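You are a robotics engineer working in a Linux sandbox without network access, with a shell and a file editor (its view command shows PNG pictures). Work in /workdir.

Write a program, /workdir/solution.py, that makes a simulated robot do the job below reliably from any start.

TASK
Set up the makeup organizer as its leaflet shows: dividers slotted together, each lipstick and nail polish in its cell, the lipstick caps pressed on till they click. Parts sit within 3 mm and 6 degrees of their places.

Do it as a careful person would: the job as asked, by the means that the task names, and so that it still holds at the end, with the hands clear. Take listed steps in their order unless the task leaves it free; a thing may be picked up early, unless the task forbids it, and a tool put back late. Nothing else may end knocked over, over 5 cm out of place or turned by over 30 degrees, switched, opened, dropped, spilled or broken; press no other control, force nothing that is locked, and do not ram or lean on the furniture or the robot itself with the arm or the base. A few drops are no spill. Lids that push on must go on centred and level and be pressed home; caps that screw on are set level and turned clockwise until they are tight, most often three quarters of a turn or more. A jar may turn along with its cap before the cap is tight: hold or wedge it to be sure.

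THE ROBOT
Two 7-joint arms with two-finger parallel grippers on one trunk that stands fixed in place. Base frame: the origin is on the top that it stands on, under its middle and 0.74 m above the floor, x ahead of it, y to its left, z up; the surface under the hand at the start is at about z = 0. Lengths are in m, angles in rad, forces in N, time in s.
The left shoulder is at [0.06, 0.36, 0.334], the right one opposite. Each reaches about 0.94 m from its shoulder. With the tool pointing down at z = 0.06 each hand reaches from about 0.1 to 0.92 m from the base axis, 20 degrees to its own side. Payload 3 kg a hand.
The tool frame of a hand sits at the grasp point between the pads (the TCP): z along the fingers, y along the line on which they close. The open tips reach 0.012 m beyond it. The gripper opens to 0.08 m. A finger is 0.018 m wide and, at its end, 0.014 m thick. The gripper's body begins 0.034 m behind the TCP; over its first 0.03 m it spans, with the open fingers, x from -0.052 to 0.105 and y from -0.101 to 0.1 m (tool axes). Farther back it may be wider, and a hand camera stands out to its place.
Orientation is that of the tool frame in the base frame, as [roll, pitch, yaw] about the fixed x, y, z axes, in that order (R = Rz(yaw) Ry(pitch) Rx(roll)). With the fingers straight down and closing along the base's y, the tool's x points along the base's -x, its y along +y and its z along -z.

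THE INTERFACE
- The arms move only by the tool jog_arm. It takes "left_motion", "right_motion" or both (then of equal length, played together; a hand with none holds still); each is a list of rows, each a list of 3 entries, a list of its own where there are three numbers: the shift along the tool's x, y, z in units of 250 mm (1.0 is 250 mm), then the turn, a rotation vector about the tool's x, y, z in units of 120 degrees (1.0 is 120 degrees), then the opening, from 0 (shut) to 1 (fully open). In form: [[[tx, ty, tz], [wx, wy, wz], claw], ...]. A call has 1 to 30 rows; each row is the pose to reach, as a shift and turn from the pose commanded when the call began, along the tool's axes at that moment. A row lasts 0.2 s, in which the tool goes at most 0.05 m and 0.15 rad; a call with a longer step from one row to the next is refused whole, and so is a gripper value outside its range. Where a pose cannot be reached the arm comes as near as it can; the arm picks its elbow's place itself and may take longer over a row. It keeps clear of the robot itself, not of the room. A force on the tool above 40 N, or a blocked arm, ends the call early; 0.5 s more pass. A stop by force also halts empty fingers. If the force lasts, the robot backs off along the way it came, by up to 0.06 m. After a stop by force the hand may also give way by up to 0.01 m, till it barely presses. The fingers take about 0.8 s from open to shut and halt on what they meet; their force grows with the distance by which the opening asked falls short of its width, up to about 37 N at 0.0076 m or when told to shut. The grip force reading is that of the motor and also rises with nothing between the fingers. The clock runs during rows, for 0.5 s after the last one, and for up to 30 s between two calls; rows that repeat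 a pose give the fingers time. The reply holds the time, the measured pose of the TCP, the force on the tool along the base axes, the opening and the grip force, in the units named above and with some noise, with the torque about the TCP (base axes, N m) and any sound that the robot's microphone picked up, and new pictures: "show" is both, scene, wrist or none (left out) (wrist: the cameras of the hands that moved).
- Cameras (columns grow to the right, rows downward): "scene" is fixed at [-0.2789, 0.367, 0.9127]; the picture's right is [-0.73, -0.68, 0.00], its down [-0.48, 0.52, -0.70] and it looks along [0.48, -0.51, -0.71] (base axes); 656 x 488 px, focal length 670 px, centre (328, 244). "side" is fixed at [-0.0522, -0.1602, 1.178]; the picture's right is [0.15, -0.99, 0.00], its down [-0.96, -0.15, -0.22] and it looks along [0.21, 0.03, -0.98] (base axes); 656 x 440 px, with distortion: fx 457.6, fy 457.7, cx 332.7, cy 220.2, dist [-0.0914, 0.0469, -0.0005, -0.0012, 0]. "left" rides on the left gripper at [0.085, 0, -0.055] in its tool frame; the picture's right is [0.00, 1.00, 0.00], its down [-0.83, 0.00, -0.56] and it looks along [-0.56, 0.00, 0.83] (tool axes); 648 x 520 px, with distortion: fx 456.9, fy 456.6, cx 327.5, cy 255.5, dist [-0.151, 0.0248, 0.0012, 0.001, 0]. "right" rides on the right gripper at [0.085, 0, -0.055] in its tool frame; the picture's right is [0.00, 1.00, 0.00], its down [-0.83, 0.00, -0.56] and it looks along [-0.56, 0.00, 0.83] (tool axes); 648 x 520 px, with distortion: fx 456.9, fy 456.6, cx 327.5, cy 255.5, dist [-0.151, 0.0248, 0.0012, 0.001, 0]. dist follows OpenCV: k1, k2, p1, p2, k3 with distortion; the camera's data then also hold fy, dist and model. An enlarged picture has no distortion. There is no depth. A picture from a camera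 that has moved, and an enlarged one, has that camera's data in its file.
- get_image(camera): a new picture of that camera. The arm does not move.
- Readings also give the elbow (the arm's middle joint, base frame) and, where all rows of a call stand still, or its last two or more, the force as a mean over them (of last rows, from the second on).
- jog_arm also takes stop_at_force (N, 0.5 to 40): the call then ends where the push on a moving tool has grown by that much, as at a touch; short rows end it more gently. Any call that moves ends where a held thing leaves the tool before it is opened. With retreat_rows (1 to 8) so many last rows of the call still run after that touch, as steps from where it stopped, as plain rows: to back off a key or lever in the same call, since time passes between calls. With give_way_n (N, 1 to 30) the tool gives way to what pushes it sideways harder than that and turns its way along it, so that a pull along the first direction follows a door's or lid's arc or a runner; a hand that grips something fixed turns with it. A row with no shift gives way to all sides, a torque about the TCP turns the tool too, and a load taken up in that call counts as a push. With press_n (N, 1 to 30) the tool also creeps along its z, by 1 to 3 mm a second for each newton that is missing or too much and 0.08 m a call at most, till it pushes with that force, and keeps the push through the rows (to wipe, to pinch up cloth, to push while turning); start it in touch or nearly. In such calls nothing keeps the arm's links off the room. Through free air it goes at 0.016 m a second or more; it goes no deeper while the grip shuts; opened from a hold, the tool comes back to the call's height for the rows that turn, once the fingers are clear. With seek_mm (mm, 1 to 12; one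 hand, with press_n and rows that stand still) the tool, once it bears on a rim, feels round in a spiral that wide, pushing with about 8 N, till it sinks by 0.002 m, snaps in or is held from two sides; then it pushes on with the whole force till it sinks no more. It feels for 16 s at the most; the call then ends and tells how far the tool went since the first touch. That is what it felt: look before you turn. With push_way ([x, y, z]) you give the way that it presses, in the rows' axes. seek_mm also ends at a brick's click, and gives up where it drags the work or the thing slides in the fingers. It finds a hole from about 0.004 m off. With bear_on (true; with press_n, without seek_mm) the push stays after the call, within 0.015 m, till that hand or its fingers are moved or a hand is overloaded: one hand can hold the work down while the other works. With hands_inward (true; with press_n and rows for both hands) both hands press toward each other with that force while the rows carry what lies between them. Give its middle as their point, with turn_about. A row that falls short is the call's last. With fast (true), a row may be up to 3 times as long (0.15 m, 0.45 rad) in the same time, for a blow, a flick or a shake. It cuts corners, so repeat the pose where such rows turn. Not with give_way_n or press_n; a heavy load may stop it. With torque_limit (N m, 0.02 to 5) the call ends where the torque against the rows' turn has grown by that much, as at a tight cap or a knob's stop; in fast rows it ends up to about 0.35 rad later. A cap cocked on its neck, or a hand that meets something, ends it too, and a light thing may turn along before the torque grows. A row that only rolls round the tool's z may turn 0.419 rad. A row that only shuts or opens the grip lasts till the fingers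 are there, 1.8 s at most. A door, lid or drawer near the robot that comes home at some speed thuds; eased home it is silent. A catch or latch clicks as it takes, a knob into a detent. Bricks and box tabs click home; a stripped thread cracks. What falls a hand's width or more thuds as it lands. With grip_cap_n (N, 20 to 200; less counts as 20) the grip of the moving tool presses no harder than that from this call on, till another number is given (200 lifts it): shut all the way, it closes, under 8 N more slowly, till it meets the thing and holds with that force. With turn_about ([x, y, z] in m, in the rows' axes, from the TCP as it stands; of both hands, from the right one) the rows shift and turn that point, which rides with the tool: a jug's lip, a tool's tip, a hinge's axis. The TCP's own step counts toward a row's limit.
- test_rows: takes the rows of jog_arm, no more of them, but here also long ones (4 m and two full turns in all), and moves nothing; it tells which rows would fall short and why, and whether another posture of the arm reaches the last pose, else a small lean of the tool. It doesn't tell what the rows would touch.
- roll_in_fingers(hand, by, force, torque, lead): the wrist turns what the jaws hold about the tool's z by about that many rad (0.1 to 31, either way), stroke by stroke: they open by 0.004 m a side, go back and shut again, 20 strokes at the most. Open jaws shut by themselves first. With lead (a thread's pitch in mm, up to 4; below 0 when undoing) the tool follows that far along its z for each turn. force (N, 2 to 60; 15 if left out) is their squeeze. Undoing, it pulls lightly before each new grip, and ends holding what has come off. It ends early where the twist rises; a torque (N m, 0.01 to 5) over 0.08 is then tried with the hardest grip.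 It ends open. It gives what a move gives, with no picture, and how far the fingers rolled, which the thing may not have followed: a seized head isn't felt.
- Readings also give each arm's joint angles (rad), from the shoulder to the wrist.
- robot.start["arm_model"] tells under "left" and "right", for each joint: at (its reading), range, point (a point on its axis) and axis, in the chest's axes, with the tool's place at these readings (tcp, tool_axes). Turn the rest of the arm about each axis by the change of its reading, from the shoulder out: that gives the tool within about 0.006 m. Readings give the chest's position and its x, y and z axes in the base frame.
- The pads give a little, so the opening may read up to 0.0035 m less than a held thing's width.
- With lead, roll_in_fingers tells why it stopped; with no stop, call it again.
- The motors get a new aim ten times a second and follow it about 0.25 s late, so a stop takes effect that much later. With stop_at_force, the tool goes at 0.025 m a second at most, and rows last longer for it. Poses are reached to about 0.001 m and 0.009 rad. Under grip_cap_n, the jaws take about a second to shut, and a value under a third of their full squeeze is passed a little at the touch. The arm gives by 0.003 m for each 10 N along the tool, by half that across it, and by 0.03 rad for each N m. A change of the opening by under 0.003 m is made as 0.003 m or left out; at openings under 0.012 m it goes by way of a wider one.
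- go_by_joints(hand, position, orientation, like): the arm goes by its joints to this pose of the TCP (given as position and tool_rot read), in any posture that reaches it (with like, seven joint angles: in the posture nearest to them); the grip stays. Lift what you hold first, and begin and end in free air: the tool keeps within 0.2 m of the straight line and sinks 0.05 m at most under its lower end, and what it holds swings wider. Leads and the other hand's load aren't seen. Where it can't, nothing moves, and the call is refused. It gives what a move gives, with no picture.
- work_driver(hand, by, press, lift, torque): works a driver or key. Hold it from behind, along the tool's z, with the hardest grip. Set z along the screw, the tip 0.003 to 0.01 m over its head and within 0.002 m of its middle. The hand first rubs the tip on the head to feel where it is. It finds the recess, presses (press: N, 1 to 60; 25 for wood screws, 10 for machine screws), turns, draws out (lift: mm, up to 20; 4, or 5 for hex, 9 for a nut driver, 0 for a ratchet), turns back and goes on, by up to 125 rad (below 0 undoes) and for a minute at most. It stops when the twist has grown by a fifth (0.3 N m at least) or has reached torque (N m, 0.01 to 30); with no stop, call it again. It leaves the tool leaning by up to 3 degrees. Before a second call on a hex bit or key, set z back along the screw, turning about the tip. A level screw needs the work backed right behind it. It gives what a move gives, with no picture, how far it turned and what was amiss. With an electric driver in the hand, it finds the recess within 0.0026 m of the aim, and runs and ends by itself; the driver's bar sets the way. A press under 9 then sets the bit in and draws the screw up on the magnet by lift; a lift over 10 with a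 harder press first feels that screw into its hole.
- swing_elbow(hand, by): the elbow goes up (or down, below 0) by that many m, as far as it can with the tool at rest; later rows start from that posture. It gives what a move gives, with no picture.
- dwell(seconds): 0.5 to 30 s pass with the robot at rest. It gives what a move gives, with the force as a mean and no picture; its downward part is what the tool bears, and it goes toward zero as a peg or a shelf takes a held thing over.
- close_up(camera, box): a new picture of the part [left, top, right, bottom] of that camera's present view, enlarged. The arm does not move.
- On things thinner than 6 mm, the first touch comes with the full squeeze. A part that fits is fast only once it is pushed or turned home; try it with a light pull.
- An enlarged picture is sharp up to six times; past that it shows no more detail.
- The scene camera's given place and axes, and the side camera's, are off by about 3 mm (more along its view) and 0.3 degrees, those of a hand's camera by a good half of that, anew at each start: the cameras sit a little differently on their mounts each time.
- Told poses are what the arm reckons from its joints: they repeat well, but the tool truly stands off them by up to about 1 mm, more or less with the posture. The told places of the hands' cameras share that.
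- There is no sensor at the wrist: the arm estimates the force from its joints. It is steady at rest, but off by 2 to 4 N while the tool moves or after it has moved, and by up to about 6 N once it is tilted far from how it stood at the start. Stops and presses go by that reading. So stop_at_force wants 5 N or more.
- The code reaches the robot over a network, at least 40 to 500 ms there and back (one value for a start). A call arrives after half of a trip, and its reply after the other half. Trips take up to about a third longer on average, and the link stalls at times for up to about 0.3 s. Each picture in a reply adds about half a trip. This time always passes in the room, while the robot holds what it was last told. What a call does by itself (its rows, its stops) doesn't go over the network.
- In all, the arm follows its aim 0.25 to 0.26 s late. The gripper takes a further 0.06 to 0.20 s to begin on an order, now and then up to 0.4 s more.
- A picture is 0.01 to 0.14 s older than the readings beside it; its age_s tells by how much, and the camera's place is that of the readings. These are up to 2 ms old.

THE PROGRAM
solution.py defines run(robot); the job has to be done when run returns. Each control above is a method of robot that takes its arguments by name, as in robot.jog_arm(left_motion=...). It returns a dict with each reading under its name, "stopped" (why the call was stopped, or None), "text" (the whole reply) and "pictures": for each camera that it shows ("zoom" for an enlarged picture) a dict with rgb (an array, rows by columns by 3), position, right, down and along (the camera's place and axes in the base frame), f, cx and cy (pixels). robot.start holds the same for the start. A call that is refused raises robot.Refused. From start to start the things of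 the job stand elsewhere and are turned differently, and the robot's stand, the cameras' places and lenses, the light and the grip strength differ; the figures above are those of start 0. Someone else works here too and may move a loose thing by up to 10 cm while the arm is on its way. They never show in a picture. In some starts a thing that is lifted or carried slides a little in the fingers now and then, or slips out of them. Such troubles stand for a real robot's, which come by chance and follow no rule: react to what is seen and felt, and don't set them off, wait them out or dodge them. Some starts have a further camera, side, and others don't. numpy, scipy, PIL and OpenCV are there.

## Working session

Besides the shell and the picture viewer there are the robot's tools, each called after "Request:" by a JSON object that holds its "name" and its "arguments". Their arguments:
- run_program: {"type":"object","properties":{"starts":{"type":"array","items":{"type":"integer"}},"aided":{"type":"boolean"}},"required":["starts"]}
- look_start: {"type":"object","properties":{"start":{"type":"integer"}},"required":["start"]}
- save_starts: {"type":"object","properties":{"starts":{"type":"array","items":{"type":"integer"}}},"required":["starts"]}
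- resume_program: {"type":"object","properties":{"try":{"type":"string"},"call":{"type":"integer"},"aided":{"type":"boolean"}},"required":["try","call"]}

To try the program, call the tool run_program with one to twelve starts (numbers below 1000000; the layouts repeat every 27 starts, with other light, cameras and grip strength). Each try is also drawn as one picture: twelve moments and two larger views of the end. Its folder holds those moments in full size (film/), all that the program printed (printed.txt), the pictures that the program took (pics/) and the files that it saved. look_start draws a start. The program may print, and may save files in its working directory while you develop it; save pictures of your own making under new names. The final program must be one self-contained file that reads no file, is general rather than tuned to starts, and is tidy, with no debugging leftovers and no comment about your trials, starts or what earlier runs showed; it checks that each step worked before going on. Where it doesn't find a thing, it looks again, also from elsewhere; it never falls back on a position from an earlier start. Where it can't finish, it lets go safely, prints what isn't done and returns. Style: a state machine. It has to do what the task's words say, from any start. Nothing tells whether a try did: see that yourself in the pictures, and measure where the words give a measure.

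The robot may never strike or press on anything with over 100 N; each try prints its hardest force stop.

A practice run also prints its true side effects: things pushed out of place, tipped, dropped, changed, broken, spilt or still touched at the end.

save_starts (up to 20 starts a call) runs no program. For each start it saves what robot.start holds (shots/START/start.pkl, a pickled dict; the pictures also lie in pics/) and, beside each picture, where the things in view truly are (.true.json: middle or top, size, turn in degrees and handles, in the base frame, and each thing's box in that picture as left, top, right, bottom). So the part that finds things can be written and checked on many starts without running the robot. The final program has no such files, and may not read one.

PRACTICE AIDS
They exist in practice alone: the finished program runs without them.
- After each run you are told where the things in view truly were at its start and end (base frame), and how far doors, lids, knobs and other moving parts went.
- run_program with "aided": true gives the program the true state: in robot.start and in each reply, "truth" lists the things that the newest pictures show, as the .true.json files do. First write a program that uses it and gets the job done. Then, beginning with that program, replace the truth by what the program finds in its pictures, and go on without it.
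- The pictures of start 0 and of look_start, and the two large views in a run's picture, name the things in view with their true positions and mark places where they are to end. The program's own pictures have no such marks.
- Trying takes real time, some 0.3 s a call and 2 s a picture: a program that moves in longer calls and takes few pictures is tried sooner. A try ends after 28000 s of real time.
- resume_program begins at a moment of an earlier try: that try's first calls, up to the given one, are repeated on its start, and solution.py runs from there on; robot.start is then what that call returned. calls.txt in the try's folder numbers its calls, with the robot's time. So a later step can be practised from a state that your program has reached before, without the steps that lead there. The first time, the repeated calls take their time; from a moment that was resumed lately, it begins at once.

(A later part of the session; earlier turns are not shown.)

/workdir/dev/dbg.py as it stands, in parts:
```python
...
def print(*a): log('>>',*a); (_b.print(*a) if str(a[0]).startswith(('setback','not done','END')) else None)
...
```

View /workdir/tmp/m.png

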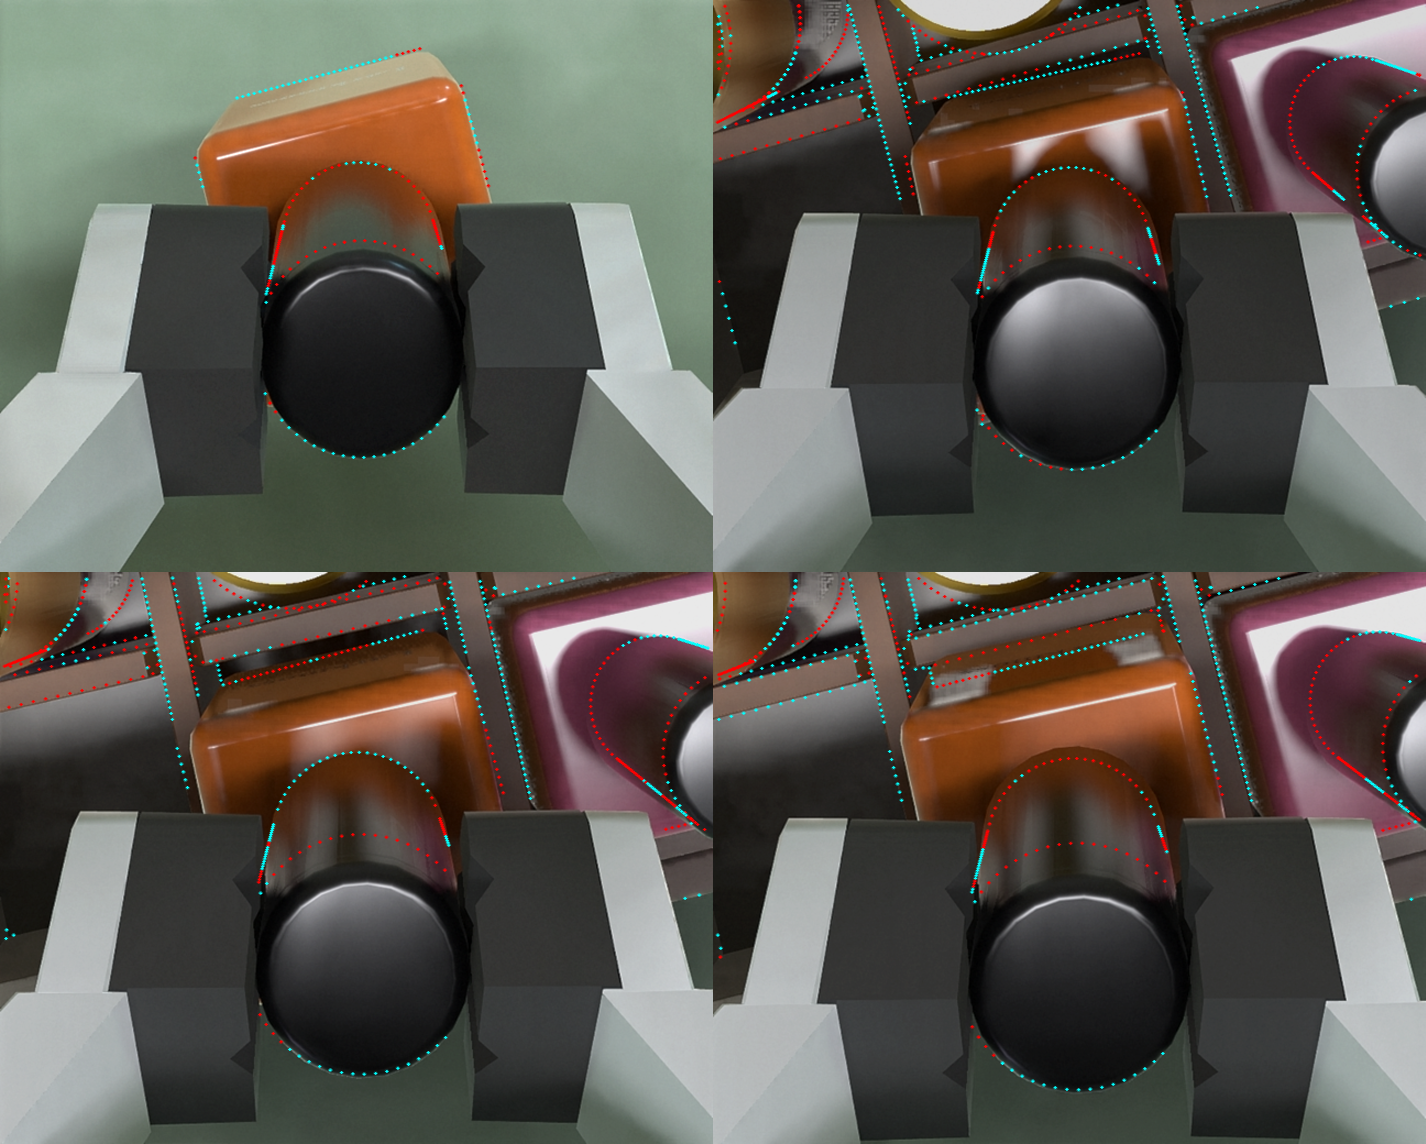

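```bash
cd /workdir/runs/047_start263; python3 - <<'E'
L=[l.split() for l in open('calls.txt')]
t=0;s=''
for l in L:
    n=int(l[0]);d=float(l[1])-t;t=float(l[1])
    if 620<t<1290:
        k=l[3][:2]
        s+=('\n#%d %.0fs '%(n,t) if k=='go' and prev!='go' else '')+({'jo':'j%.1f '%d,'go':'g','ge':' P','cl':'Z '}.get(k,k))+(' '.join(l[4:]))
    prev=l[3][:2]
print(s)
E
```

```text
gg P
#379 624s gg P
#382 628s g Pj4.0 
#385 633s ggggg PZ j0.9 j4.0  PZ j0.9 j3.0 j1.5 j3.0 j1.4  PZ 
#403 660s ggg PZ j0.9 j4.8  PZ j1.4 j5.2 j1.4 j2.7 j1.4  PZ j1.8 
#420 687s gg PZ j0.9 j5.3 j3.9 j1.1 j0.9 j1.0 j1.0 j1.0 j2.5 j1.4  PZ j4.5 
#437 716s g PZ j0.9 j5.4  PZ j0.9 j3.8 j3.5 j1.8 j8.3 
#449 743s gggggg PZ j0.9 j3.9  PZ j0.9 j2.9 j1.6 j2.6 j1.4  PZ 
#468 771s gg PZ j6.1 j2.7 j1.3 j2.8 j1.4  PZ j4.8 
#480 796s ggggggg PZ j0.9 j4.0  PZ j0.9 j3.0 j1.5 j2.8 j1.4  PZ 
#500 826s gg PZ j0.9 j4.8  PZ j1.2 j5.2 j1.4 j2.7 j1.4  PZ j2.7 
#516 853s ggggggg PZ j0.9 j5.4 j4.0 j0.9 j1.0 j1.0 j1.0 j0.9 j1.0 j1.0 j1.0 j0.9 j2.6 j1.4  PZ j6.0 
#542 896s g PZ j0.9 j4.0  PZ j0.9 j3.0 j1.5 j2.6 j1.4  PZ 
#556 914s ggg PZ j6.1 j2.5 j1.3 j2.6 j1.4  PZ j4.2 
#569 936s gggggg PZ j0.9 j4.0  PZ j0.9 j3.0 j1.6 j2.5 j1.4  PZ 
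#588 965s ggg PZ j0.8 j4.8  PZ j1.4 j5.2 j1.4 j2.7 j1.4  PZ j2.6 
#605 995s gggggg PZ j1.0 j5.3 j3.9 j0.9 j1.0 j1.0 j1.0 j0.9 j1.0 j1.0 j0.9 j1.0 j1.0 j2.6 j1.4  PZ j5.2 
#631 1038s gggg PZ j1.0 j2.2 j2.8 j1.3 j3.6 
#642 1055s ggggggg PZ j0.9 j5.5  PZ j0.9 j3.8 j3.5 j1.8 j3.0 
#660 1088s g PZ j0.9 j5.3  PZ j0.9 j3.7 j3.6 j1.8 
#671 1109s gg P
#674 1112s ggggg P
#680 1123s gg P
#683 1131s gggg Pj4.2 
#689 1142s g PZ j1.0 j4.4  PZ j0.9 j3.6 j1.6 j2.9 j1.3  PZ 
#703 1160s ggggg PZ j6.1 j2.5 j1.4 j2.5 j1.4  PZ j3.7 
#718 1187s gggggggg PZ j0.8 j4.0  PZ j0.9 j2.9 j1.6 j2.8 j1.3  PZ 
#739 1218s gg PZ j0.9 j4.8  PZ j1.2 j5.1 j1.4 j2.8 j1.5  PZ j2.7 
#755 1245s gggggg PZ j0.9 j5.3 j4.0 j1.0 j0.9 j1.1 j1.0 j0.9 j1.0 j1.0 j0.9 j2.6 j1.4  PZ j3.3 
#779 1283s gggg
```

```bash
cd /workdir; cmp solution.py tmp/solution_047.py && cat > solution.py <<'E'
def run(robot):
    print(robot.start["stopped"])
    print(robot.start["text"][:1500])
E
cat solution.py
```

```text
def run(robot):
    print(robot.start["stopped"])
    print(robot.start["text"][:1500])
```

Request:
{"name": "resume_program", "arguments": {"try": "047_start263", "call": 445}}

```text
start 263: the program ran to its end; ended at 727 s after 0 calls; force stops 0; side effects: none; picture: runs/048_start263/film.png
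truly, at the start (base frame, m): makeup organizer middle [0.356, -0.2, 0.017], turned -96.0 degrees; long divider middle [0.397, 0.164, 0.022], turned -95.0 degrees; short divider middle [0.357, 0.168, 0.022], turned -95.0 degrees; short divider middle [0.317, 0.171, 0.022], turned -95.0 degrees; short divider middle [0.277, 0.174, 0.022], turned -95.0 degrees; red lipstick middle [0.618, -0.42, 0.033], turned -118.0 degrees; red nail polish middle [0.501, -0.415, 0.036], turned -21.0 degrees; pink lipstick middle [0.385, -0.075, 0.033], turned -9.0 degrees; pink nail polish middle [0.273, -0.334, 0.036], turned 18.0 degrees; orange lipstick middle [0.121, -0.146, 0.033], turned 169.0 degrees; orange nail polish middle [0.26, -0.03, 0.036], turned 150.0 degrees; purple lipstick middle [0.375, -0.376, 0.033], turned 128.0 degrees; purple nail polish middle [0.38, -0.444, 0.036], turned 74.0 degrees; lipstick cap middle [0.237, -0.193, 0.012], turned -164.0 degrees; lipstick cap middle [0.168, -0.111, 0.012], turned -109.0 degrees; lipstick cap middle [0.261, -0.416, 0.012], turned -22.0 degrees
truly, at the end (base frame, m): makeup organizer middle [0.356, -0.2, 0.017], turned -96.0 degrees; long divider middle [0.352, -0.199, 0.024], turned -96.0 degrees; short divider middle [0.356, -0.2, 0.024], turned -6.0 degrees; short divider middle [0.352, -0.24, 0.024], turned -6.0 degrees; short divider middle [0.36, -0.16, 0.024], turned -6.0 degrees; red lipstick middle [0.341, -0.138, 0.043], turned -94.0 degrees; red nail polish middle [0.501, -0.415, 0.036], turned -21.0 degrees; pink lipstick middle [0.338, -0.177, 0.043], turned -60.0 degrees; pink nail polish middle [0.273, -0.334, 0.036], turned 18.0 degrees; orange lipstick middle [0.333, -0.218, 0.043], turned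 -62.0 degrees; orange nail polish middle [0.26, -0.03, 0.036], turned 150.0 degrees; purple lipstick middle [0.33, -0.257, 0.043], turned 107.0 degrees; purple nail polish middle [0.38, -0.444, 0.036], turned 74.0 degrees; lipstick cap middle [0.237, -0.193, 0.012], turned -164.0 degrees; lipstick cap middle [0.168, -0.111, 0.012], turned -109.0 degrees; lipstick cap middle [0.341, -0.138, 0.063], turned 37.0 degrees
None
time: 727.4
left_position: [0.376, 0.684, 0.349]
left_tool_rot: [-3.142, 0.005, -2.646]
left_ft_force: [-1.7, -1.4, 1.0]
left_wrist_torque: [0.06, -0.33, 0.24]
left_finger_gap: 0.0249
left_grasp_force: 0.0
left_joint angles: [-0.789, -0.3, -0.009, 2.353, -0.002, 1.086, -0.302]
left_elbow: [0.049, 0.35, 0.6599]
right_position: [0.1674, -0.2922, 0.0231]
right_tool_rot: [3.138, -0.911, -1.999]
right_ft_force: [2.3, 1.5, 0.6]
right_wrist_torque: [0.14, -0.07, -0.05]
right_finger_gap: 0.053
right_grasp_force: 0.1
right_joint angles: [0.717, 0.318, 0.08, 2.902, -0.387, 0.848, 0.065]
right_elbow: [0.189, -0.2391, 0.6089]
right hand out of reach, approached as far as the arm can: row 16 (row 16: the arm would meet the robot's body; short by 0.005 m and 0.0 rad)
right joints allow a turn about the tool's z of: [0.0, 0.0]
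chest position: [-0.0, -0.0001, 0.3339]
chest axes: [[1.0, 0.0, 0.0], [0.0, 1.0, 0.0], [0.0, 0.0, 1.0]]
```

Request:
{"name": "resume_program", "arguments": {"try": "047_start263", "call": 638}}

```text
start 263: the program ran to its end; ended at 1045 s after 0 calls; force stops 0; side effects: none; picture: runs/049_start263/film.png
truly, at the start (base frame, m): makeup organizer middle [0.356, -0.2, 0.017], turned -96.0 degrees; long divider middle [0.397, 0.164, 0.022], turned -95.0 degrees; short divider middle [0.357, 0.168, 0.022], turned -95.0 degrees; short divider middle [0.317, 0.171, 0.022], turned -95.0 degrees; short divider middle [0.277, 0.174, 0.022], turned -95.0 degrees; red lipstick middle [0.618, -0.42, 0.033], turned -118.0 degrees; red nail polish middle [0.501, -0.415, 0.036], turned -21.0 degrees; pink lipstick middle [0.385, -0.075, 0.033], turned -9.0 degrees; pink nail polish middle [0.273, -0.334, 0.036], turned 18.0 degrees; orange lipstick middle [0.121, -0.146, 0.033], turned 169.0 degrees; orange nail polish middle [0.26, -0.03, 0.036], turned 150.0 degrees; purple lipstick middle [0.375, -0.376, 0.033], turned 128.0 degrees; purple nail polish middle [0.38, -0.444, 0.036], turned 74.0 degrees; lipstick cap middle [0.237, -0.193, 0.012], turned -164.0 degrees; lipstick cap middle [0.168, -0.111, 0.012], turned -109.0 degrees; lipstick cap middle [0.261, -0.416, 0.012], turned -22.0 degrees
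truly, at the end (base frame, m): makeup organizer middle [0.356, -0.2, 0.017], turned -96.0 degrees; long divider middle [0.352, -0.199, 0.024], turned -96.0 degrees; short divider middle [0.356, -0.2, 0.024], turned -6.0 degrees; short divider middle [0.352, -0.24, 0.024], turned -6.0 degrees; short divider middle [0.36, -0.16, 0.024], turned -6.0 degrees; red lipstick middle [0.341, -0.138, 0.043], turned -94.0 degrees; red nail polish middle [0.501, -0.415, 0.036], turned -21.0 degrees; pink lipstick middle [0.338, -0.177, 0.043], turned -60.0 degrees; pink nail polish middle [0.273, -0.334, 0.036], turned 18.0 degrees; orange lipstick middle [0.334, -0.218, 0.043], turned -62.0 degrees; orange nail polish middle [0.26, -0.03, 0.036], turned 150.0 degrees; purple lipstick middle [0.33, -0.257, 0.043], turned 107.0 degrees; lipstick cap middle [0.338, -0.177, 0.063], turned 82.0 degrees; lipstick cap middle [0.334, -0.218, 0.063], turned -55.0 degrees; lipstick cap middle [0.341, -0.138, 0.063], turned 37.0 degrees; lipstick cap middle [0.166, -0.297, 0.012], turned 44.0 degrees
None
time: 1045.3
left_position: [0.165, -0.2973, 0.0852]
left_tool_rot: [-3.136, 0.592, 0.379]
left_ft_force: [-0.1, -1.8, 1.4]
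left_wrist_torque: [0.04, -0.44, 0.24]
left_finger_gap: 0.0528
left_grasp_force: 0.0
left_joint angles: [0.527, 0.986, 0.878, 1.791, -0.178, 0.641, -1.487]
left_elbow: [0.281, 0.158, 0.4639]
left hand out of reach, approached as far as the arm can: row 8 (row 8: the arm would meet the robot's body; short by 0.006 m and 0.0 rad)
right_position: [0.375, -0.6848, 0.3495]
right_tool_rot: [-3.138, 0.004, 2.644]
right_ft_force: [1.6, 0.2, -0.9]
right_wrist_torque: [0.06, -0.01, 0.3]
right_finger_gap: 0.0308
right_grasp_force: 0.1
right_joint angles: [-0.768, -0.302, -0.03, 2.353, -0.012, 1.086, -0.293]
right_elbow: [0.047, -0.3511, 0.6599]
left joints allow a turn about the tool's z of: [0.0, -0.349]
chest position: [-0.0, -0.0001, 0.3339]
chest axes: [[1.0, 0.0, 0.0], [0.0, 1.0, 0.0], [0.0, 0.0, 1.0]]
```

```bash
cd /workdir; cp tmp/solution_047.py solution.py; cmp solution.py runs/047_start263/solution.py && echo restored
```

```text
restored
```

Request:
{"name": "run_program", "arguments": {"starts": [265,266,267,295,269,271,272,273,274,275,276,277]}}

```text
start 265: the program ran to its end; ended at 1293 s after 767 calls; force stops 0; side effects: none; picture: runs/050_start265/film.png
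truly, at the start (base frame, m): makeup organizer middle [0.386, 0.005, 0.017], turned 11.0 degrees; long divider middle [0.423, 0.255, 0.022], turned -104.0 degrees; short divider middle [0.384, 0.265, 0.022], turned -104.0 degrees; short divider middle [0.345, 0.275, 0.022], turned -104.0 degrees; short divider middle [0.307, 0.284, 0.022], turned -104.0 degrees; red lipstick middle [0.104, -0.23, 0.033], turned 145.0 degrees; red nail polish middle [0.35, 0.165, 0.036], turned -55.0 degrees; pink lipstick middle [0.44, -0.213, 0.033], turned -89.0 degrees; pink nail polish middle [0.319, -0.329, 0.036], turned -102.0 degrees; orange lipstick middle [0.154, -0.251, 0.033], turned -90.0 degrees; orange nail polish middle [0.203, -0.17, 0.036], turned -13.0 degrees; purple lipstick middle [0.294, -0.107, 0.033], turned -9.0 degrees; purple nail polish middle [0.402, -0.38, 0.036], turned -85.0 degrees; lipstick cap middle [0.333, -0.492, 0.012], turned -20.0 degrees; lipstick cap middle [0.53, -0.4, 0.012], turned 78.0 degrees; lipstick cap middle [0.367, -0.101, 0.012], turned -81.0 degrees
truly, at the end (base frame, m): makeup organizer middle [0.386, 0.005, 0.017], turned 11.0 degrees; long divider middle [0.387, 0.001, 0.024], turned 11.0 degrees; short divider middle [0.387, 0.005, 0.024], turned 101.0 degrees; short divider middle [0.347, -0.002, 0.024], turned 100.0 degrees; short divider middle [0.426, 0.012, 0.024], turned 101.0 degrees; red lipstick middle [0.332, -0.026, 0.043], turned 21.0 degrees; red nail polish middle [0.325, 0.009, 0.046], turned -169.0 degrees; pink lipstick middle [0.371, -0.019, 0.043], turned -108.0 degrees; pink nail polish middle [0.364, 0.017, 0.046], turned -169.0 degrees; orange lipstick middle [0.411, -0.012, 0.043], turned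 -139.0 degrees; orange nail polish middle [0.403, 0.024, 0.046], turned 11.0 degrees; purple lipstick middle [0.45, -0.004, 0.043], turned -133.0 degrees; purple nail polish middle [0.442, 0.031, 0.046], turned 11.0 degrees; lipstick cap middle [0.332, -0.026, 0.063], turned 39.0 degrees; lipstick cap middle [0.371, -0.019, 0.063], turned -20.0 degrees; lipstick cap middle [0.45, -0.004, 0.063], turned -47.0 degrees

start 266: the program ran to its end; ended at 1724 s after 877 calls; force stops 0; side effects: none; picture: runs/050_start266/film.png
truly, at the start (base frame, m): makeup organizer middle [0.314, -0.022, 0.017], turned 103.0 degrees; long divider middle [0.418, 0.163, 0.022], turned -85.0 degrees; short divider middle [0.378, 0.16, 0.022], turned -85.0 degrees; short divider middle [0.338, 0.156, 0.022], turned -85.0 degrees; short divider middle [0.299, 0.152, 0.022], turned -85.0 degrees; red lipstick middle [0.456, -0.108, 0.033], turned 136.0 degrees; red nail polish middle [0.369, -0.467, 0.036], turned -104.0 degrees; pink lipstick middle [0.343, -0.149, 0.033], turned -162.0 degrees; pink nail polish middle [0.267, -0.173, 0.036], turned -177.0 degrees; orange lipstick middle [0.205, -0.254, 0.033], turned -105.0 degrees; orange nail polish middle [0.184, -0.156, 0.036], turned -5.0 degrees; purple lipstick middle [0.454, -0.517, 0.033], turned -150.0 degrees; purple nail polish middle [0.515, -0.549, 0.036], turned -25.0 degrees; lipstick cap middle [0.272, -0.23, 0.012], turned 26.0 degrees; lipstick cap middle [0.336, -0.198, 0.012], turned 94.0 degrees; lipstick cap middle [0.47, -0.391, 0.012], turned 134.0 degrees
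truly, at the end (base frame, m): makeup organizer middle [0.314, -0.023, 0.017], turned 102.0 degrees; long divider middle [0.318, -0.022, 0.024], turned -78.0 degrees; short divider middle [0.323, -0.062, 0.024], turned -167.0 degrees; short divider middle [0.314, -0.023, 0.024], turned -168.0 degrees; short divider middle [0.306, 0.016, 0.024], turned -168.0 degrees; red lipstick middle [0.348, -0.077, 0.043], turned -17.0 degrees; red nail polish middle [0.312, -0.085, 0.046], turned -77.0 degrees; pink lipstick middle [0.338, -0.038, 0.043], turned 166.0 degrees; pink nail polish middle [0.303, -0.046, 0.046], turned -167.0 degrees; orange lipstick middle [0.33, 0.0, 0.043], turned 162.0 degrees; orange nail polish middle [0.294, -0.007, 0.046], turned 103.0 degrees; purple lipstick middle [0.321, 0.04, 0.043], turned -68.0 degrees; purple nail polish middle [0.287, 0.032, 0.046], turned 103.0 degrees; lipstick cap middle [0.321, 0.04, 0.063], turned 44.0 degrees; lipstick cap middle [0.338, -0.038, 0.063], turned 57.0 degrees; lipstick cap middle [0.33, 0.0, 0.063], turned 38.0 degrees

start 267: the program ran to its end; ended at 1643 s after 878 calls; force stops 0; side effects: none; picture: runs/050_start267/film.png
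truly, at the start (base frame, m): makeup organizer middle [0.388, -0.139, 0.017], turned 5.0 degrees; long divider middle [0.408, 0.118, 0.022], turned -102.0 degrees; short divider middle [0.369, 0.126, 0.022], turned -102.0 degrees; short divider middle [0.329, 0.134, 0.022], turned -102.0 degrees; short divider middle [0.29, 0.142, 0.022], turned -102.0 degrees; red lipstick middle [0.162, -0.459, 0.033], turned 161.0 degrees; red nail polish middle [0.242, -0.048, 0.036], turned 35.0 degrees; pink lipstick middle [0.317, -0.489, 0.033], turned -145.0 degrees; pink nail polish middle [0.102, -0.153, 0.036], turned -40.0 degrees; orange lipstick middle [0.496, -0.333, 0.033], turned -85.0 degrees; orange nail polish middle [0.346, -0.012, 0.036], turned 40.0 degrees; purple lipstick middle [0.245, -0.176, 0.033], turned -58.0 degrees; purple nail polish middle [0.346, -0.324, 0.036], turned 166.0 degrees; lipstick cap middle [0.237, -0.4, 0.012], turned 161.0 degrees; lipstick cap middle [0.394, -0.459, 0.012], turned -178.0 degrees; lipstick cap middle [0.296, -0.405, 0.012], turned 132.0 degrees
truly, at the end (base frame, m): makeup organizer middle [0.387, -0.139, 0.017], turned 5.0 degrees; long divider middle [0.388, -0.143, 0.024], turned -175.0 degrees; short divider middle [0.427, -0.135, 0.024], turned 96.0 degrees; short divider middle [0.348, -0.142, 0.024], turned 95.0 degrees; short divider middle [0.388, -0.139, 0.024], turned 95.0 degrees; red lipstick middle [0.329, -0.164, 0.043], turned -74.0 degrees; red nail polish middle [0.325, -0.128, 0.046], turned 6.0 degrees; pink lipstick middle [0.369, -0.16, 0.043], turned -125.0 degrees; pink nail polish middle [0.366, -0.124, 0.046], turned 5.0 degrees; orange lipstick middle [0.408, -0.157, 0.043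], turned -65.0 degrees; orange nail polish middle [0.406, -0.121, 0.046], turned 5.0 degrees; purple lipstick middle [0.449, -0.154, 0.043], turned -23.0 degrees; purple nail polish middle [0.446, -0.117, 0.046], turned -173.0 degrees; lipstick cap middle [0.449, -0.154, 0.063], turned -155.0 degrees; lipstick cap middle [0.329, -0.164, 0.063], turned -24.0 degrees; lipstick cap middle [0.408, -0.157, 0.063], turned 40.0 degrees

start 295: the program ran to its end; ended at 1351 s after 839 calls; force stops 0; side effects: none; picture: runs/050_start295/film.png
truly, at the start (base frame, m): makeup organizer middle [0.155, -0.125, 0.017], turned 116.0 degrees; long divider middle [0.492, 0.249, 0.022], turned -85.0 degrees; short divider middle [0.452, 0.246, 0.022], turned -85.0 degrees; short divider middle [0.412, 0.243, 0.022], turned -85.0 degrees; short divider middle [0.372, 0.239, 0.022], turned -85.0 degrees; red lipstick middle [0.465, -0.146, 0.033], turned 121.0 degrees; red nail polish middle [0.373, -0.043, 0.036], turned 6.0 degrees; pink lipstick middle [0.311, -0.052, 0.033], turned -36.0 degrees; pink nail polish middle [0.386, -0.112, 0.036], turned -118.0 degrees; orange lipstick middle [0.452, -0.227, 0.033], turned 58.0 degrees; orange nail polish middle [0.303, -0.19, 0.036], turned 106.0 degrees; purple lipstick middle [0.453, -0.042, 0.033], turned 86.0 degrees; purple nail polish middle [0.367, -0.404, 0.036], turned 30.0 degrees; lipstick cap middle [0.191, 0.057, 0.012], turned -36.0 degrees; lipstick cap middle [0.531, -0.371, 0.012], turned 123.0 degrees; lipstick cap middle [0.173, -0.302, 0.012], turned -31.0 degrees
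truly, at the end (base frame, m): makeup organizer middle [0.155, -0.125, 0.017], turned 116.0 degrees; long divider middle [0.158, -0.124, 0.024], turned 116.0 degrees; short divider middle [0.155, -0.125, 0.024], turned -154.0 degrees; short divider middle [0.173, -0.162, 0.024], turned -154.0 degrees; short divider middle [0.137, -0.089, 0.024], turned -154.0 degrees; red lipstick middle [0.2, -0.171, 0.043], turned 153.0 degrees; red nail polish middle [0.166, -0.186, 0.046], turned 116.0 degrees; pink lipstick middle [0.181, -0.134, 0.043], turned -69.0 degrees; pink nail polish middle [0.149, -0.15, 0.046], turned -155.0 degrees; orange lipstick middle [0.164, -0.099, 0.043], turned -34.0 degrees; orange nail polish middle [0.132, -0.115, 0.046], turned 26.0 degrees; purple lipstick middle [0.146, -0.062, 0.043], turned 52.0 degrees; purple nail polish middle [0.115, -0.079, 0.046], turned -63.0 degrees; lipstick cap middle [0.2, -0.171, 0.063], turned -43.0 degrees; lipstick cap middle [0.164, -0.099, 0.063], turned -49.0 degrees; lipstick cap middle [0.181, -0.134, 0.063], turned 88.0 degrees
setback: the hand met something on its way to the lipstick cap

start 269: the program ran to its end; ended at 1841 s after 884 calls; force stops 0; side effects: none; picture: runs/050_start269/film.png
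truly, at the start (base frame, m): makeup organizer middle [0.348, -0.144, 0.017], turned -5.0 degrees; long divider middle [0.368, 0.16, 0.022], turned -99.0 degrees; short divider middle [0.329, 0.166, 0.022], turned -99.0 degrees; short divider middle [0.289, 0.173, 0.022], turned -99.0 degrees; short divider middle [0.25, 0.179, 0.022], turned -99.0 degrees; red lipstick middle [0.456, -0.431, 0.033], turned -133.0 degrees; red nail polish middle [0.294, -0.048, 0.036], turned -128.0 degrees; pink lipstick middle [0.292, -0.331, 0.033], turned 53.0 degrees; pink nail polish middle [0.412, -0.245, 0.036], turned 47.0 degrees; orange lipstick middle [0.374, -0.309, 0.033], turned -77.0 degrees; orange nail polish middle [0.443, -0.02, 0.036], turned -90.0 degrees; purple lipstick middle [0.072, -0.092, 0.033], turned 177.0 degrees; purple nail polish middle [0.329, -0.235, 0.036], turned -119.0 degrees; lipstick cap middle [0.151, -0.257, 0.012], turned -44.0 degrees; lipstick cap middle [0.228, -0.4, 0.012], turned -126.0 degrees; lipstick cap middle [0.584, -0.256, 0.012], turned -140.0 degrees
truly, at the end (base frame, m): makeup organizer middle [0.348, -0.144, 0.017], turned -5.0 degrees; long divider middle [0.348, -0.148, 0.024], turned -5.0 degrees; short divider middle [0.308, -0.14, 0.024], turned 85.0 degrees; short divider middle [0.388, -0.147, 0.024], turned 85.0 degrees; short divider middle [0.348, -0.144, 0.024], turned 85.0 degrees; red lipstick middle [0.286, -0.159, 0.043], turned -48.0 degrees; red nail polish middle [0.29, -0.123, 0.046], turned -94.0 degrees; pink lipstick middle [0.326, -0.163, 0.043], turned 19.0 degrees; pink nail polish middle [0.33, -0.127, 0.046], turned 174.0 degrees; orange lipstick middle [0.365, -0.167, 0.043], turned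 112.0 degrees; orange nail polish middle [0.369, -0.13, 0.046], turned -5.0 degrees; purple lipstick middle [0.407, -0.17, 0.043], turned -173.0 degrees; purple nail polish middle [0.41, -0.134, 0.046], turned 174.0 degrees; lipstick cap middle [0.407, -0.17, 0.063], turned 76.0 degrees; lipstick cap middle [0.365, -0.167, 0.063], turned 69.0 degrees; lipstick cap middle [0.286, -0.159, 0.063], turned 40.0 degrees

start 271: the program ran to its end; ended at 1395 s after 861 calls; force stops 0; side effects: none; picture: runs/050_start271/film.png
truly, at the start (base frame, m): makeup organizer middle [0.232, -0.134, 0.017], turned -9.0 degrees; long divider middle [0.4, 0.158, 0.022], turned -127.0 degrees; short divider middle [0.368, 0.182, 0.022], turned -127.0 degrees; short divider middle [0.336, 0.206, 0.022], turned -127.0 degrees; short divider middle [0.303, 0.23, 0.022], turned -127.0 degrees; red lipstick middle [0.552, -0.437, 0.033], turned -24.0 degrees; red nail polish middle [0.388, -0.28, 0.036], turned -120.0 degrees; pink lipstick middle [0.177, 0.076, 0.033], turned -46.0 degrees; pink nail polish middle [0.257, -0.015, 0.036], turned -42.0 degrees; orange lipstick middle [0.303, -0.236, 0.033], turned -138.0 degrees; orange nail polish middle [0.438, -0.074, 0.036], turned -99.0 degrees; purple lipstick middle [0.404, -0.015, 0.033], turned -27.0 degrees; purple nail polish middle [0.42, -0.444, 0.036], turned 166.0 degrees; lipstick cap middle [0.21, -0.33, 0.012], turned 80.0 degrees; lipstick cap middle [0.302, -0.418, 0.012], turned 13.0 degrees; lipstick cap middle [0.072, -0.117, 0.012], turned 18.0 degrees
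truly, at the end (base frame, m): makeup organizer middle [0.233, -0.134, 0.017], turned -8.0 degrees; long divider middle [0.233, -0.138, 0.024], turned 172.0 degrees; short divider middle [0.234, -0.134, 0.024], turned 81.0 degrees; short divider middle [0.273, -0.14, 0.024], turned 82.0 degrees; short divider middle [0.194, -0.128, 0.024], turned 81.0 degrees; red lipstick middle [0.172, -0.144, 0.043], turned 58.0 degrees; red nail polish middle [0.176, -0.109, 0.046], turned -98.0 degrees; pink lipstick middle [0.21, -0.151, 0.043], turned -25.0 degrees; pink nail polish middle [0.217, -0.115, 0.046], turned 171.0 degrees; orange lipstick middle [0.251, -0.157, 0.043], turned -26.0 degrees; orange nail polish middle [0.256, -0.121, 0.046], turned 81.0 degrees; purple lipstick middle [0.29, -0.163, 0.043], turned -170.0 degrees; purple nail polish middle [0.296, -0.128, 0.046], turned 172.0 degrees; lipstick cap middle [0.251, -0.157, 0.063], turned 21.0 degrees; lipstick cap middle [0.21, -0.151, 0.063], turned 50.0 degrees; lipstick cap middle [0.29, -0.163, 0.063], turned 21.0 degrees
setback: the short divider did not go in
setback: the short divider did not go in
setback: the short divider did not go in
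setback: the short divider did not go in

start 272: the program ran to its end; ended at 1693 s after 888 calls; force stops 0; side effects: none; picture: runs/050_start272/film.png
truly, at the start (base frame, m): makeup organizer middle [0.299, -0.044, 0.017], turned 81.0 degrees; long divider middle [0.416, 0.136, 0.022], turned -118.0 degrees; short divider middle [0.38, 0.155, 0.022], turned -118.0 degrees; short divider middle [0.345, 0.173, 0.022], turned -118.0 degrees; short divider middle [0.309, 0.192, 0.022], turned -118.0 degrees; red lipstick middle [0.377, -0.434, 0.033], turned -173.0 degrees; red nail polish middle [0.287, -0.362, 0.036], turned 64.0 degrees; pink lipstick middle [0.152, -0.227, 0.033], turned -91.0 degrees; pink nail polish middle [0.461, -0.145, 0.036], turned -63.0 degrees; orange lipstick middle [0.382, -0.584, 0.033], turned 165.0 degrees; orange nail polish middle [0.627, -0.397, 0.036], turned -27.0 degrees; purple lipstick middle [0.141, -0.465, 0.033], turned -19.0 degrees; purple nail polish middle [0.237, -0.191, 0.036], turned -138.0 degrees; lipstick cap middle [0.266, -0.424, 0.012], turned -74.0 degrees; lipstick cap middle [0.273, -0.571, 0.012], turned 143.0 degrees; lipstick cap middle [0.421, -0.283, 0.012], turned -141.0 degrees
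truly, at the end (base frame, m): makeup organizer middle [0.299, -0.045, 0.017], turned 81.0 degrees; long divider middle [0.302, -0.045, 0.024], turned -99.0 degrees; short divider middle [0.305, -0.005, 0.024], turned 172.0 degrees; short divider middle [0.293, -0.084, 0.024], turned 171.0 degrees; short divider middle [0.298, -0.045, 0.024], turned 172.0 degrees; red lipstick middle [0.31, -0.107, 0.043], turned -77.0 degrees; red nail polish middle [0.273, -0.101, 0.046], turned -10.0 degrees; pink lipstick middle [0.313, -0.066, 0.043], turned -178.0 degrees; pink nail polish middle [0.28, -0.062, 0.046], turned 82.0 degrees; orange lipstick middle [0.321, -0.029, 0.043], turned -143.0 degrees; orange nail polish middle [0.286, -0.022, 0.046], turned 81.0 degrees; purple lipstick middle [0.328, 0.012, 0.043], turned 78.0 degrees; purple nail polish middle [0.292, 0.016, 0.046], turned -98.0 degrees; lipstick cap middle [0.31, -0.107, 0.063], turned 37.0 degrees; lipstick cap middle [0.328, 0.012, 0.063], turned 44.0 degrees; lipstick cap middle [0.313, -0.066, 0.063], turned 51.0 degrees
setback: the pink nail polish slipped out of the fingers

start 273: the program ran to its end; ended at 1632 s after 865 calls; force stops 0; side effects: none; picture: runs/050_start273/film.png
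truly, at the start (base frame, m): makeup organizer middle [0.288, -0.088, 0.017], turned -63.0 degrees; long divider middle [0.428, 0.22, 0.022], turned -118.0 degrees; short divider middle [0.393, 0.239, 0.022], turned -118.0 degrees; short divider middle [0.357, 0.258, 0.022], turned -118.0 degrees; short divider middle [0.322, 0.277, 0.022], turned -118.0 degrees; red lipstick middle [0.487, 0.043, 0.033], turned -20.0 degrees; red nail polish middle [0.309, -0.281, 0.036], turned -169.0 degrees; pink lipstick middle [0.139, 0.001, 0.033], turned -70.0 degrees; pink nail polish middle [0.267, -0.356, 0.036], turned 97.0 degrees; orange lipstick middle [0.42, -0.102, 0.033], turned 140.0 degrees; orange nail polish middle [0.253, -0.421, 0.036], turned 1.0 degrees; purple lipstick middle [0.243, -0.281, 0.033], turned 135.0 degrees; purple nail polish middle [0.413, -0.011, 0.036], turned 169.0 degrees; lipstick cap middle [0.148, 0.073, 0.012], turned 156.0 degrees; lipstick cap middle [0.142, -0.177, 0.012], turned 16.0 degrees; lipstick cap middle [0.078, -0.228, 0.012], turned 139.0 degrees
truly, at the end (base frame, m): makeup organizer middle [0.288, -0.088, 0.017], turned -63.0 degrees; long divider middle [0.284, -0.091, 0.024], turned 117.0 degrees; short divider middle [0.269, -0.053, 0.024], turned 28.0 degrees; short divider middle [0.288, -0.088, 0.024], turned 27.0 degrees; short divider middle [0.306, -0.124, 0.024], turned 27.0 degrees; red lipstick middle [0.243, -0.044, 0.043], turned 172.0 degrees; red nail polish middle [0.275, -0.027, 0.046], turned 118.0 degrees; pink lipstick middle [0.261, -0.079, 0.043], turned -58.0 degrees; pink nail polish middle [0.293, -0.064, 0.046], turned 117.0 degrees; orange lipstick middle [0.281, -0.114, 0.043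], turned 17.0 degrees; orange nail polish middle [0.31, -0.1, 0.046], turned 27.0 degrees; purple lipstick middle [0.298, -0.151, 0.043], turned 27.0 degrees; purple nail polish middle [0.33, -0.134, 0.046], turned 118.0 degrees; lipstick cap middle [0.281, -0.114, 0.063], turned -19.0 degrees; lipstick cap middle [0.261, -0.079, 0.063], turned -49.0 degrees; lipstick cap middle [0.298, -0.151, 0.063], turned -37.0 degrees
setback: the short divider did not go in
setback: the short divider did not go in
setback: the lipstick cap is not where it was
setback: the left arm found no way

start 274: the program ran to its end; ended at 1418 s after 881 calls; force stops 0; side effects: none; picture: runs/050_start274/film.png
truly, at the start (base frame, m): makeup organizer middle [0.385, -0.09, 0.017], turned 40.0 degrees; long divider middle [0.362, 0.104, 0.022], turned -115.0 degrees; short divider middle [0.326, 0.121, 0.022], turned -115.0 degrees; short divider middle [0.29, 0.138, 0.022], turned -115.0 degrees; short divider middle [0.253, 0.155, 0.022], turned -115.0 degrees; red lipstick middle [0.398, -0.319, 0.033], turned -154.0 degrees; red nail polish middle [0.496, -0.369, 0.036], turned -161.0 degrees; pink lipstick middle [0.146, 0.026, 0.033], turned 172.0 degrees; pink nail polish middle [0.193, -0.165, 0.036], turned -112.0 degrees; orange lipstick middle [0.296, -0.243, 0.033], turned -162.0 degrees; orange nail polish middle [0.312, -0.331, 0.036], turned -47.0 degrees; purple lipstick middle [0.513, -0.527, 0.033], turned 45.0 degrees; purple nail polish middle [0.377, -0.223, 0.036], turned 164.0 degrees; lipstick cap middle [0.24, -0.475, 0.012], turned -10.0 degrees; lipstick cap middle [0.244, -0.047, 0.012], turned -14.0 degrees; lipstick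 cap middle [0.459, -0.496, 0.012], turned 103.0 degrees
truly, at the end (base frame, m): makeup organizer middle [0.347, -0.112, 0.017], turned 41.0 degrees; long divider middle [0.35, -0.115, 0.024], turned -140.0 degrees; short divider middle [0.378, -0.086, 0.024], turned 131.0 degrees; short divider middle [0.317, -0.138, 0.024], turned 130.0 degrees; short divider middle [0.348, -0.112, 0.024], turned 131.0 degrees; red lipstick middle [0.314, -0.167, 0.043], turned -143.0 degrees; red nail polish middle [0.291, -0.139, 0.046], turned 41.0 degrees; pink lipstick middle [0.344, -0.141, 0.043], turned 137.0 degrees; pink nail polish middle [0.322, -0.113, 0.046], turned -49.0 degrees; orange lipstick middle [0.376, -0.114, 0.043], turned 133.0 degrees; orange nail polish middle [0.353, -0.087, 0.046], turned -140.0 degrees; purple lipstick middle [0.405, -0.089, 0.043], turned 71.0 degrees; purple nail polish middle [0.383, -0.061, 0.046], turned 131.0 degrees; lipstick cap middle [0.344, -0.141, 0.063], turned 78.0 degrees; lipstick cap middle [0.405, -0.089, 0.063], turned 78.0 degrees; lipstick cap middle [0.376, -0.114, 0.063], turned 68.0 degrees
setback: the lipstick cap slipped out of the fingers

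start 275: the program ran to its end; ended at 1429 s after 871 calls; force stops 0; side effects: none; picture: runs/050_start275/film.png
truly, at the start (base frame, m): makeup organizer middle [0.322, -0.127, 0.017], turned -85.0 degrees; long divider middle [0.376, 0.137, 0.022], turned -109.0 degrees; short divider middle [0.339, 0.15, 0.022], turned -109.0 degrees; short divider middle [0.301, 0.163, 0.022], turned -109.0 degrees; short divider middle [0.263, 0.176, 0.022], turned -109.0 degrees; red lipstick middle [0.197, -0.313, 0.033], turned -64.0 degrees; red nail polish middle [0.365, -0.416, 0.036], turned 146.0 degrees; pink lipstick middle [0.343, -0.264, 0.033], turned 93.0 degrees; pink nail polish middle [0.281, -0.37, 0.036], turned 97.0 degrees; orange lipstick middle [0.292, -0.279, 0.033], turned 97.0 degrees; orange nail polish middle [0.316, -0.474, 0.036], turned -19.0 degrees; purple lipstick middle [0.126, -0.073, 0.033], turned -126.0 degrees; purple nail polish middle [0.423, -0.483, 0.036], turned 58.0 degrees; lipstick cap middle [0.42, 0.015, 0.012], turned 54.0 degrees; lipstick cap middle [0.195, -0.15, 0.012], turned 89.0 degrees; lipstick cap middle [0.413, -0.238, 0.012], turned 127.0 degrees
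truly, at the end (base frame, m): makeup organizer middle [0.321, -0.127, 0.017], turned -86.0 degrees; long divider middle [0.317, -0.127, 0.024], turned 94.0 degrees; short divider middle [0.324, -0.167, 0.024], turned 4.0 degrees; short divider middle [0.318, -0.087, 0.024], turned 4.0 degrees; short divider middle [0.321, -0.127, 0.024], turned 4.0 degrees; red lipstick middle [0.297, -0.069, 0.043], turned -165.0 degrees; red nail polish middle [0.333, -0.066, 0.046], turned -175.0 degrees; pink lipstick middle [0.301, -0.106, 0.043], turned 41.0 degrees; pink nail polish middle [0.336, -0.105, 0.046], turned 4.0 degrees; orange lipstick middle [0.303, -0.15, 0.043], turned -34.0 degrees; orange nail polish middle [0.339, -0.146, 0.046], turned 5.0 degrees; purple lipstick middle [0.305, -0.188, 0.043], turned -12.0 degrees; purple nail polish middle [0.341, -0.186, 0.046], turned 94.0 degrees; lipstick cap middle [0.301, -0.106, 0.063], turned -54.0 degrees; lipstick cap middle [0.305, -0.188, 0.063], turned -54.0 degrees; lipstick cap middle [0.297, -0.069, 0.063], turned -89.0 degrees
setback: the lipstick cap slipped out of the fingers

start 276: the program ran to its end; ended at 1452 s after 875 calls; force stops 0; side effects: none; picture: runs/050_start276/film.png
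truly, at the start (base frame, m): makeup organizer middle [0.364, -0.065, 0.017], turned -83.0 degrees; long divider middle [0.456, 0.097, 0.022], turned -91.0 degrees; short divider middle [0.416, 0.098, 0.022], turned -91.0 degrees; short divider middle [0.376, 0.098, 0.022], turned -91.0 degrees; short divider middle [0.336, 0.099, 0.022], turned -91.0 degrees; red lipstick middle [0.148, -0.481, 0.033], turned 47.0 degrees; red nail polish middle [0.327, -0.273, 0.036], turned -64.0 degrees; pink lipstick middle [0.261, 0.043, 0.033], turned 77.0 degrees; pink nail polish middle [0.41, -0.442, 0.036], turned -79.0 degrees; orange lipstick middle [0.394, -0.514, 0.033], turned -35.0 degrees; orange nail polish middle [0.2, -0.121, 0.036], turned 27.0 degrees; purple lipstick middle [0.33, -0.195, 0.033], turned -40.0 degrees; purple nail polish middle [0.271, -0.503, 0.036], turned -78.0 degrees; lipstick cap middle [0.203, -0.465, 0.012], turned -68.0 degrees; lipstick cap middle [0.403, -0.375, 0.012], turned 150.0 degrees; lipstick cap middle [0.252, -0.298, 0.012], turned 147.0 degrees
truly, at the end (base frame, m): makeup organizer middle [0.364, -0.066, 0.017], turned -83.0 degrees; long divider middle [0.36, -0.066, 0.024], turned -83.0 degrees; short divider middle [0.364, -0.066, 0.024], turned 7.0 degrees; short divider middle [0.359, -0.026, 0.024], turned 7.0 degrees; short divider middle [0.368, -0.105, 0.024], turned 7.0 degrees; red lipstick middle [0.338, -0.008, 0.043], turned 158.0 degrees; red nail polish middle [0.374, -0.004, 0.046], turned -173.0 degrees; pink lipstick middle [0.342, -0.048, 0.043], turned 38.0 degrees; pink nail polish middle [0.378, -0.044, 0.046], turned 6.0 degrees; orange lipstick middle [0.346, -0.089, 0.043], turned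 75.0 degrees; orange nail polish middle [0.383, -0.084, 0.046], turned 96.0 degrees; purple lipstick middle [0.351, -0.128, 0.043], turned 177.0 degrees; purple nail polish middle [0.387, -0.123, 0.046], turned -83.0 degrees; lipstick cap middle [0.351, -0.128, 0.063], turned -53.0 degrees; lipstick cap middle [0.338, -0.008, 0.063], turned 52.0 degrees; lipstick cap middle [0.342, -0.048, 0.063], turned -133.0 degrees

start 277: the program ran to its end; ended at 1411 s after 806 calls; force stops 0; side effects: none; picture: runs/050_start277/film.png
truly, at the start (base frame, m): makeup organizer middle [0.317, -0.011, 0.017], turned 178.0 degrees; long divider middle [0.388, 0.14, 0.022], turned -113.0 degrees; short divider middle [0.352, 0.156, 0.022], turned -113.0 degrees; short divider middle [0.315, 0.171, 0.022], turned -113.0 degrees; short divider middle [0.278, 0.187, 0.022], turned -113.0 degrees; red lipstick middle [0.398, -0.319, 0.033], turned 140.0 degrees; red nail polish middle [0.386, -0.444, 0.036], turned -109.0 degrees; pink lipstick middle [0.233, -0.167, 0.033], turned 152.0 degrees; pink nail polish middle [0.238, -0.48, 0.036], turned -5.0 degrees; orange lipstick middle [0.178, -0.202, 0.033], turned -28.0 degrees; orange nail polish middle [0.357, -0.105, 0.036], turned -75.0 degrees; purple lipstick middle [0.294, -0.339, 0.033], turned -125.0 degrees; purple nail polish middle [0.365, -0.232, 0.036], turned 38.0 degrees; lipstick cap middle [0.311, 0.069, 0.012], turned 161.0 degrees; lipstick cap middle [0.336, -0.531, 0.012], turned -63.0 degrees; lipstick cap middle [0.266, -0.106, 0.012], turned 132.0 degrees
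truly, at the end (base frame, m): makeup organizer middle [0.316, -0.011, 0.017], turned 178.0 degrees; long divider middle [0.316, -0.007, 0.024], turned 178.0 degrees; short divider middle [0.276, -0.009, 0.024], turned -92.0 degrees; short divider middle [0.316, -0.011, 0.024], turned -92.0 degrees; short divider middle [0.356, -0.012, 0.024], turned -92.0 degrees; red lipstick middle [0.376, 0.007, 0.043], turned 135.0 degrees; red nail polish middle [0.376, -0.03, 0.046], turned -2.0 degrees; pink lipstick middle [0.337, 0.008, 0.043], turned 61.0 degrees; pink nail polish middle [0.335, -0.028, 0.046], turned -92.0 degrees; orange lipstick middle [0.298, 0.01, 0.043], turned -105.0 degrees; orange nail polish middle [0.297, -0.025, 0.046], turned 178.0 degrees; purple lipstick middle [0.256, 0.012, 0.043], turned 164.0 degrees; purple nail polish middle [0.255, -0.024, 0.046], turned 87.0 degrees; lipstick cap middle [0.256, 0.012, 0.063], turned -136.0 degrees; lipstick cap middle [0.376, 0.007, 0.063], turned 43.0 degrees; lipstick cap middle [0.298, 0.01, 0.063], turned -22.0 degrees
```

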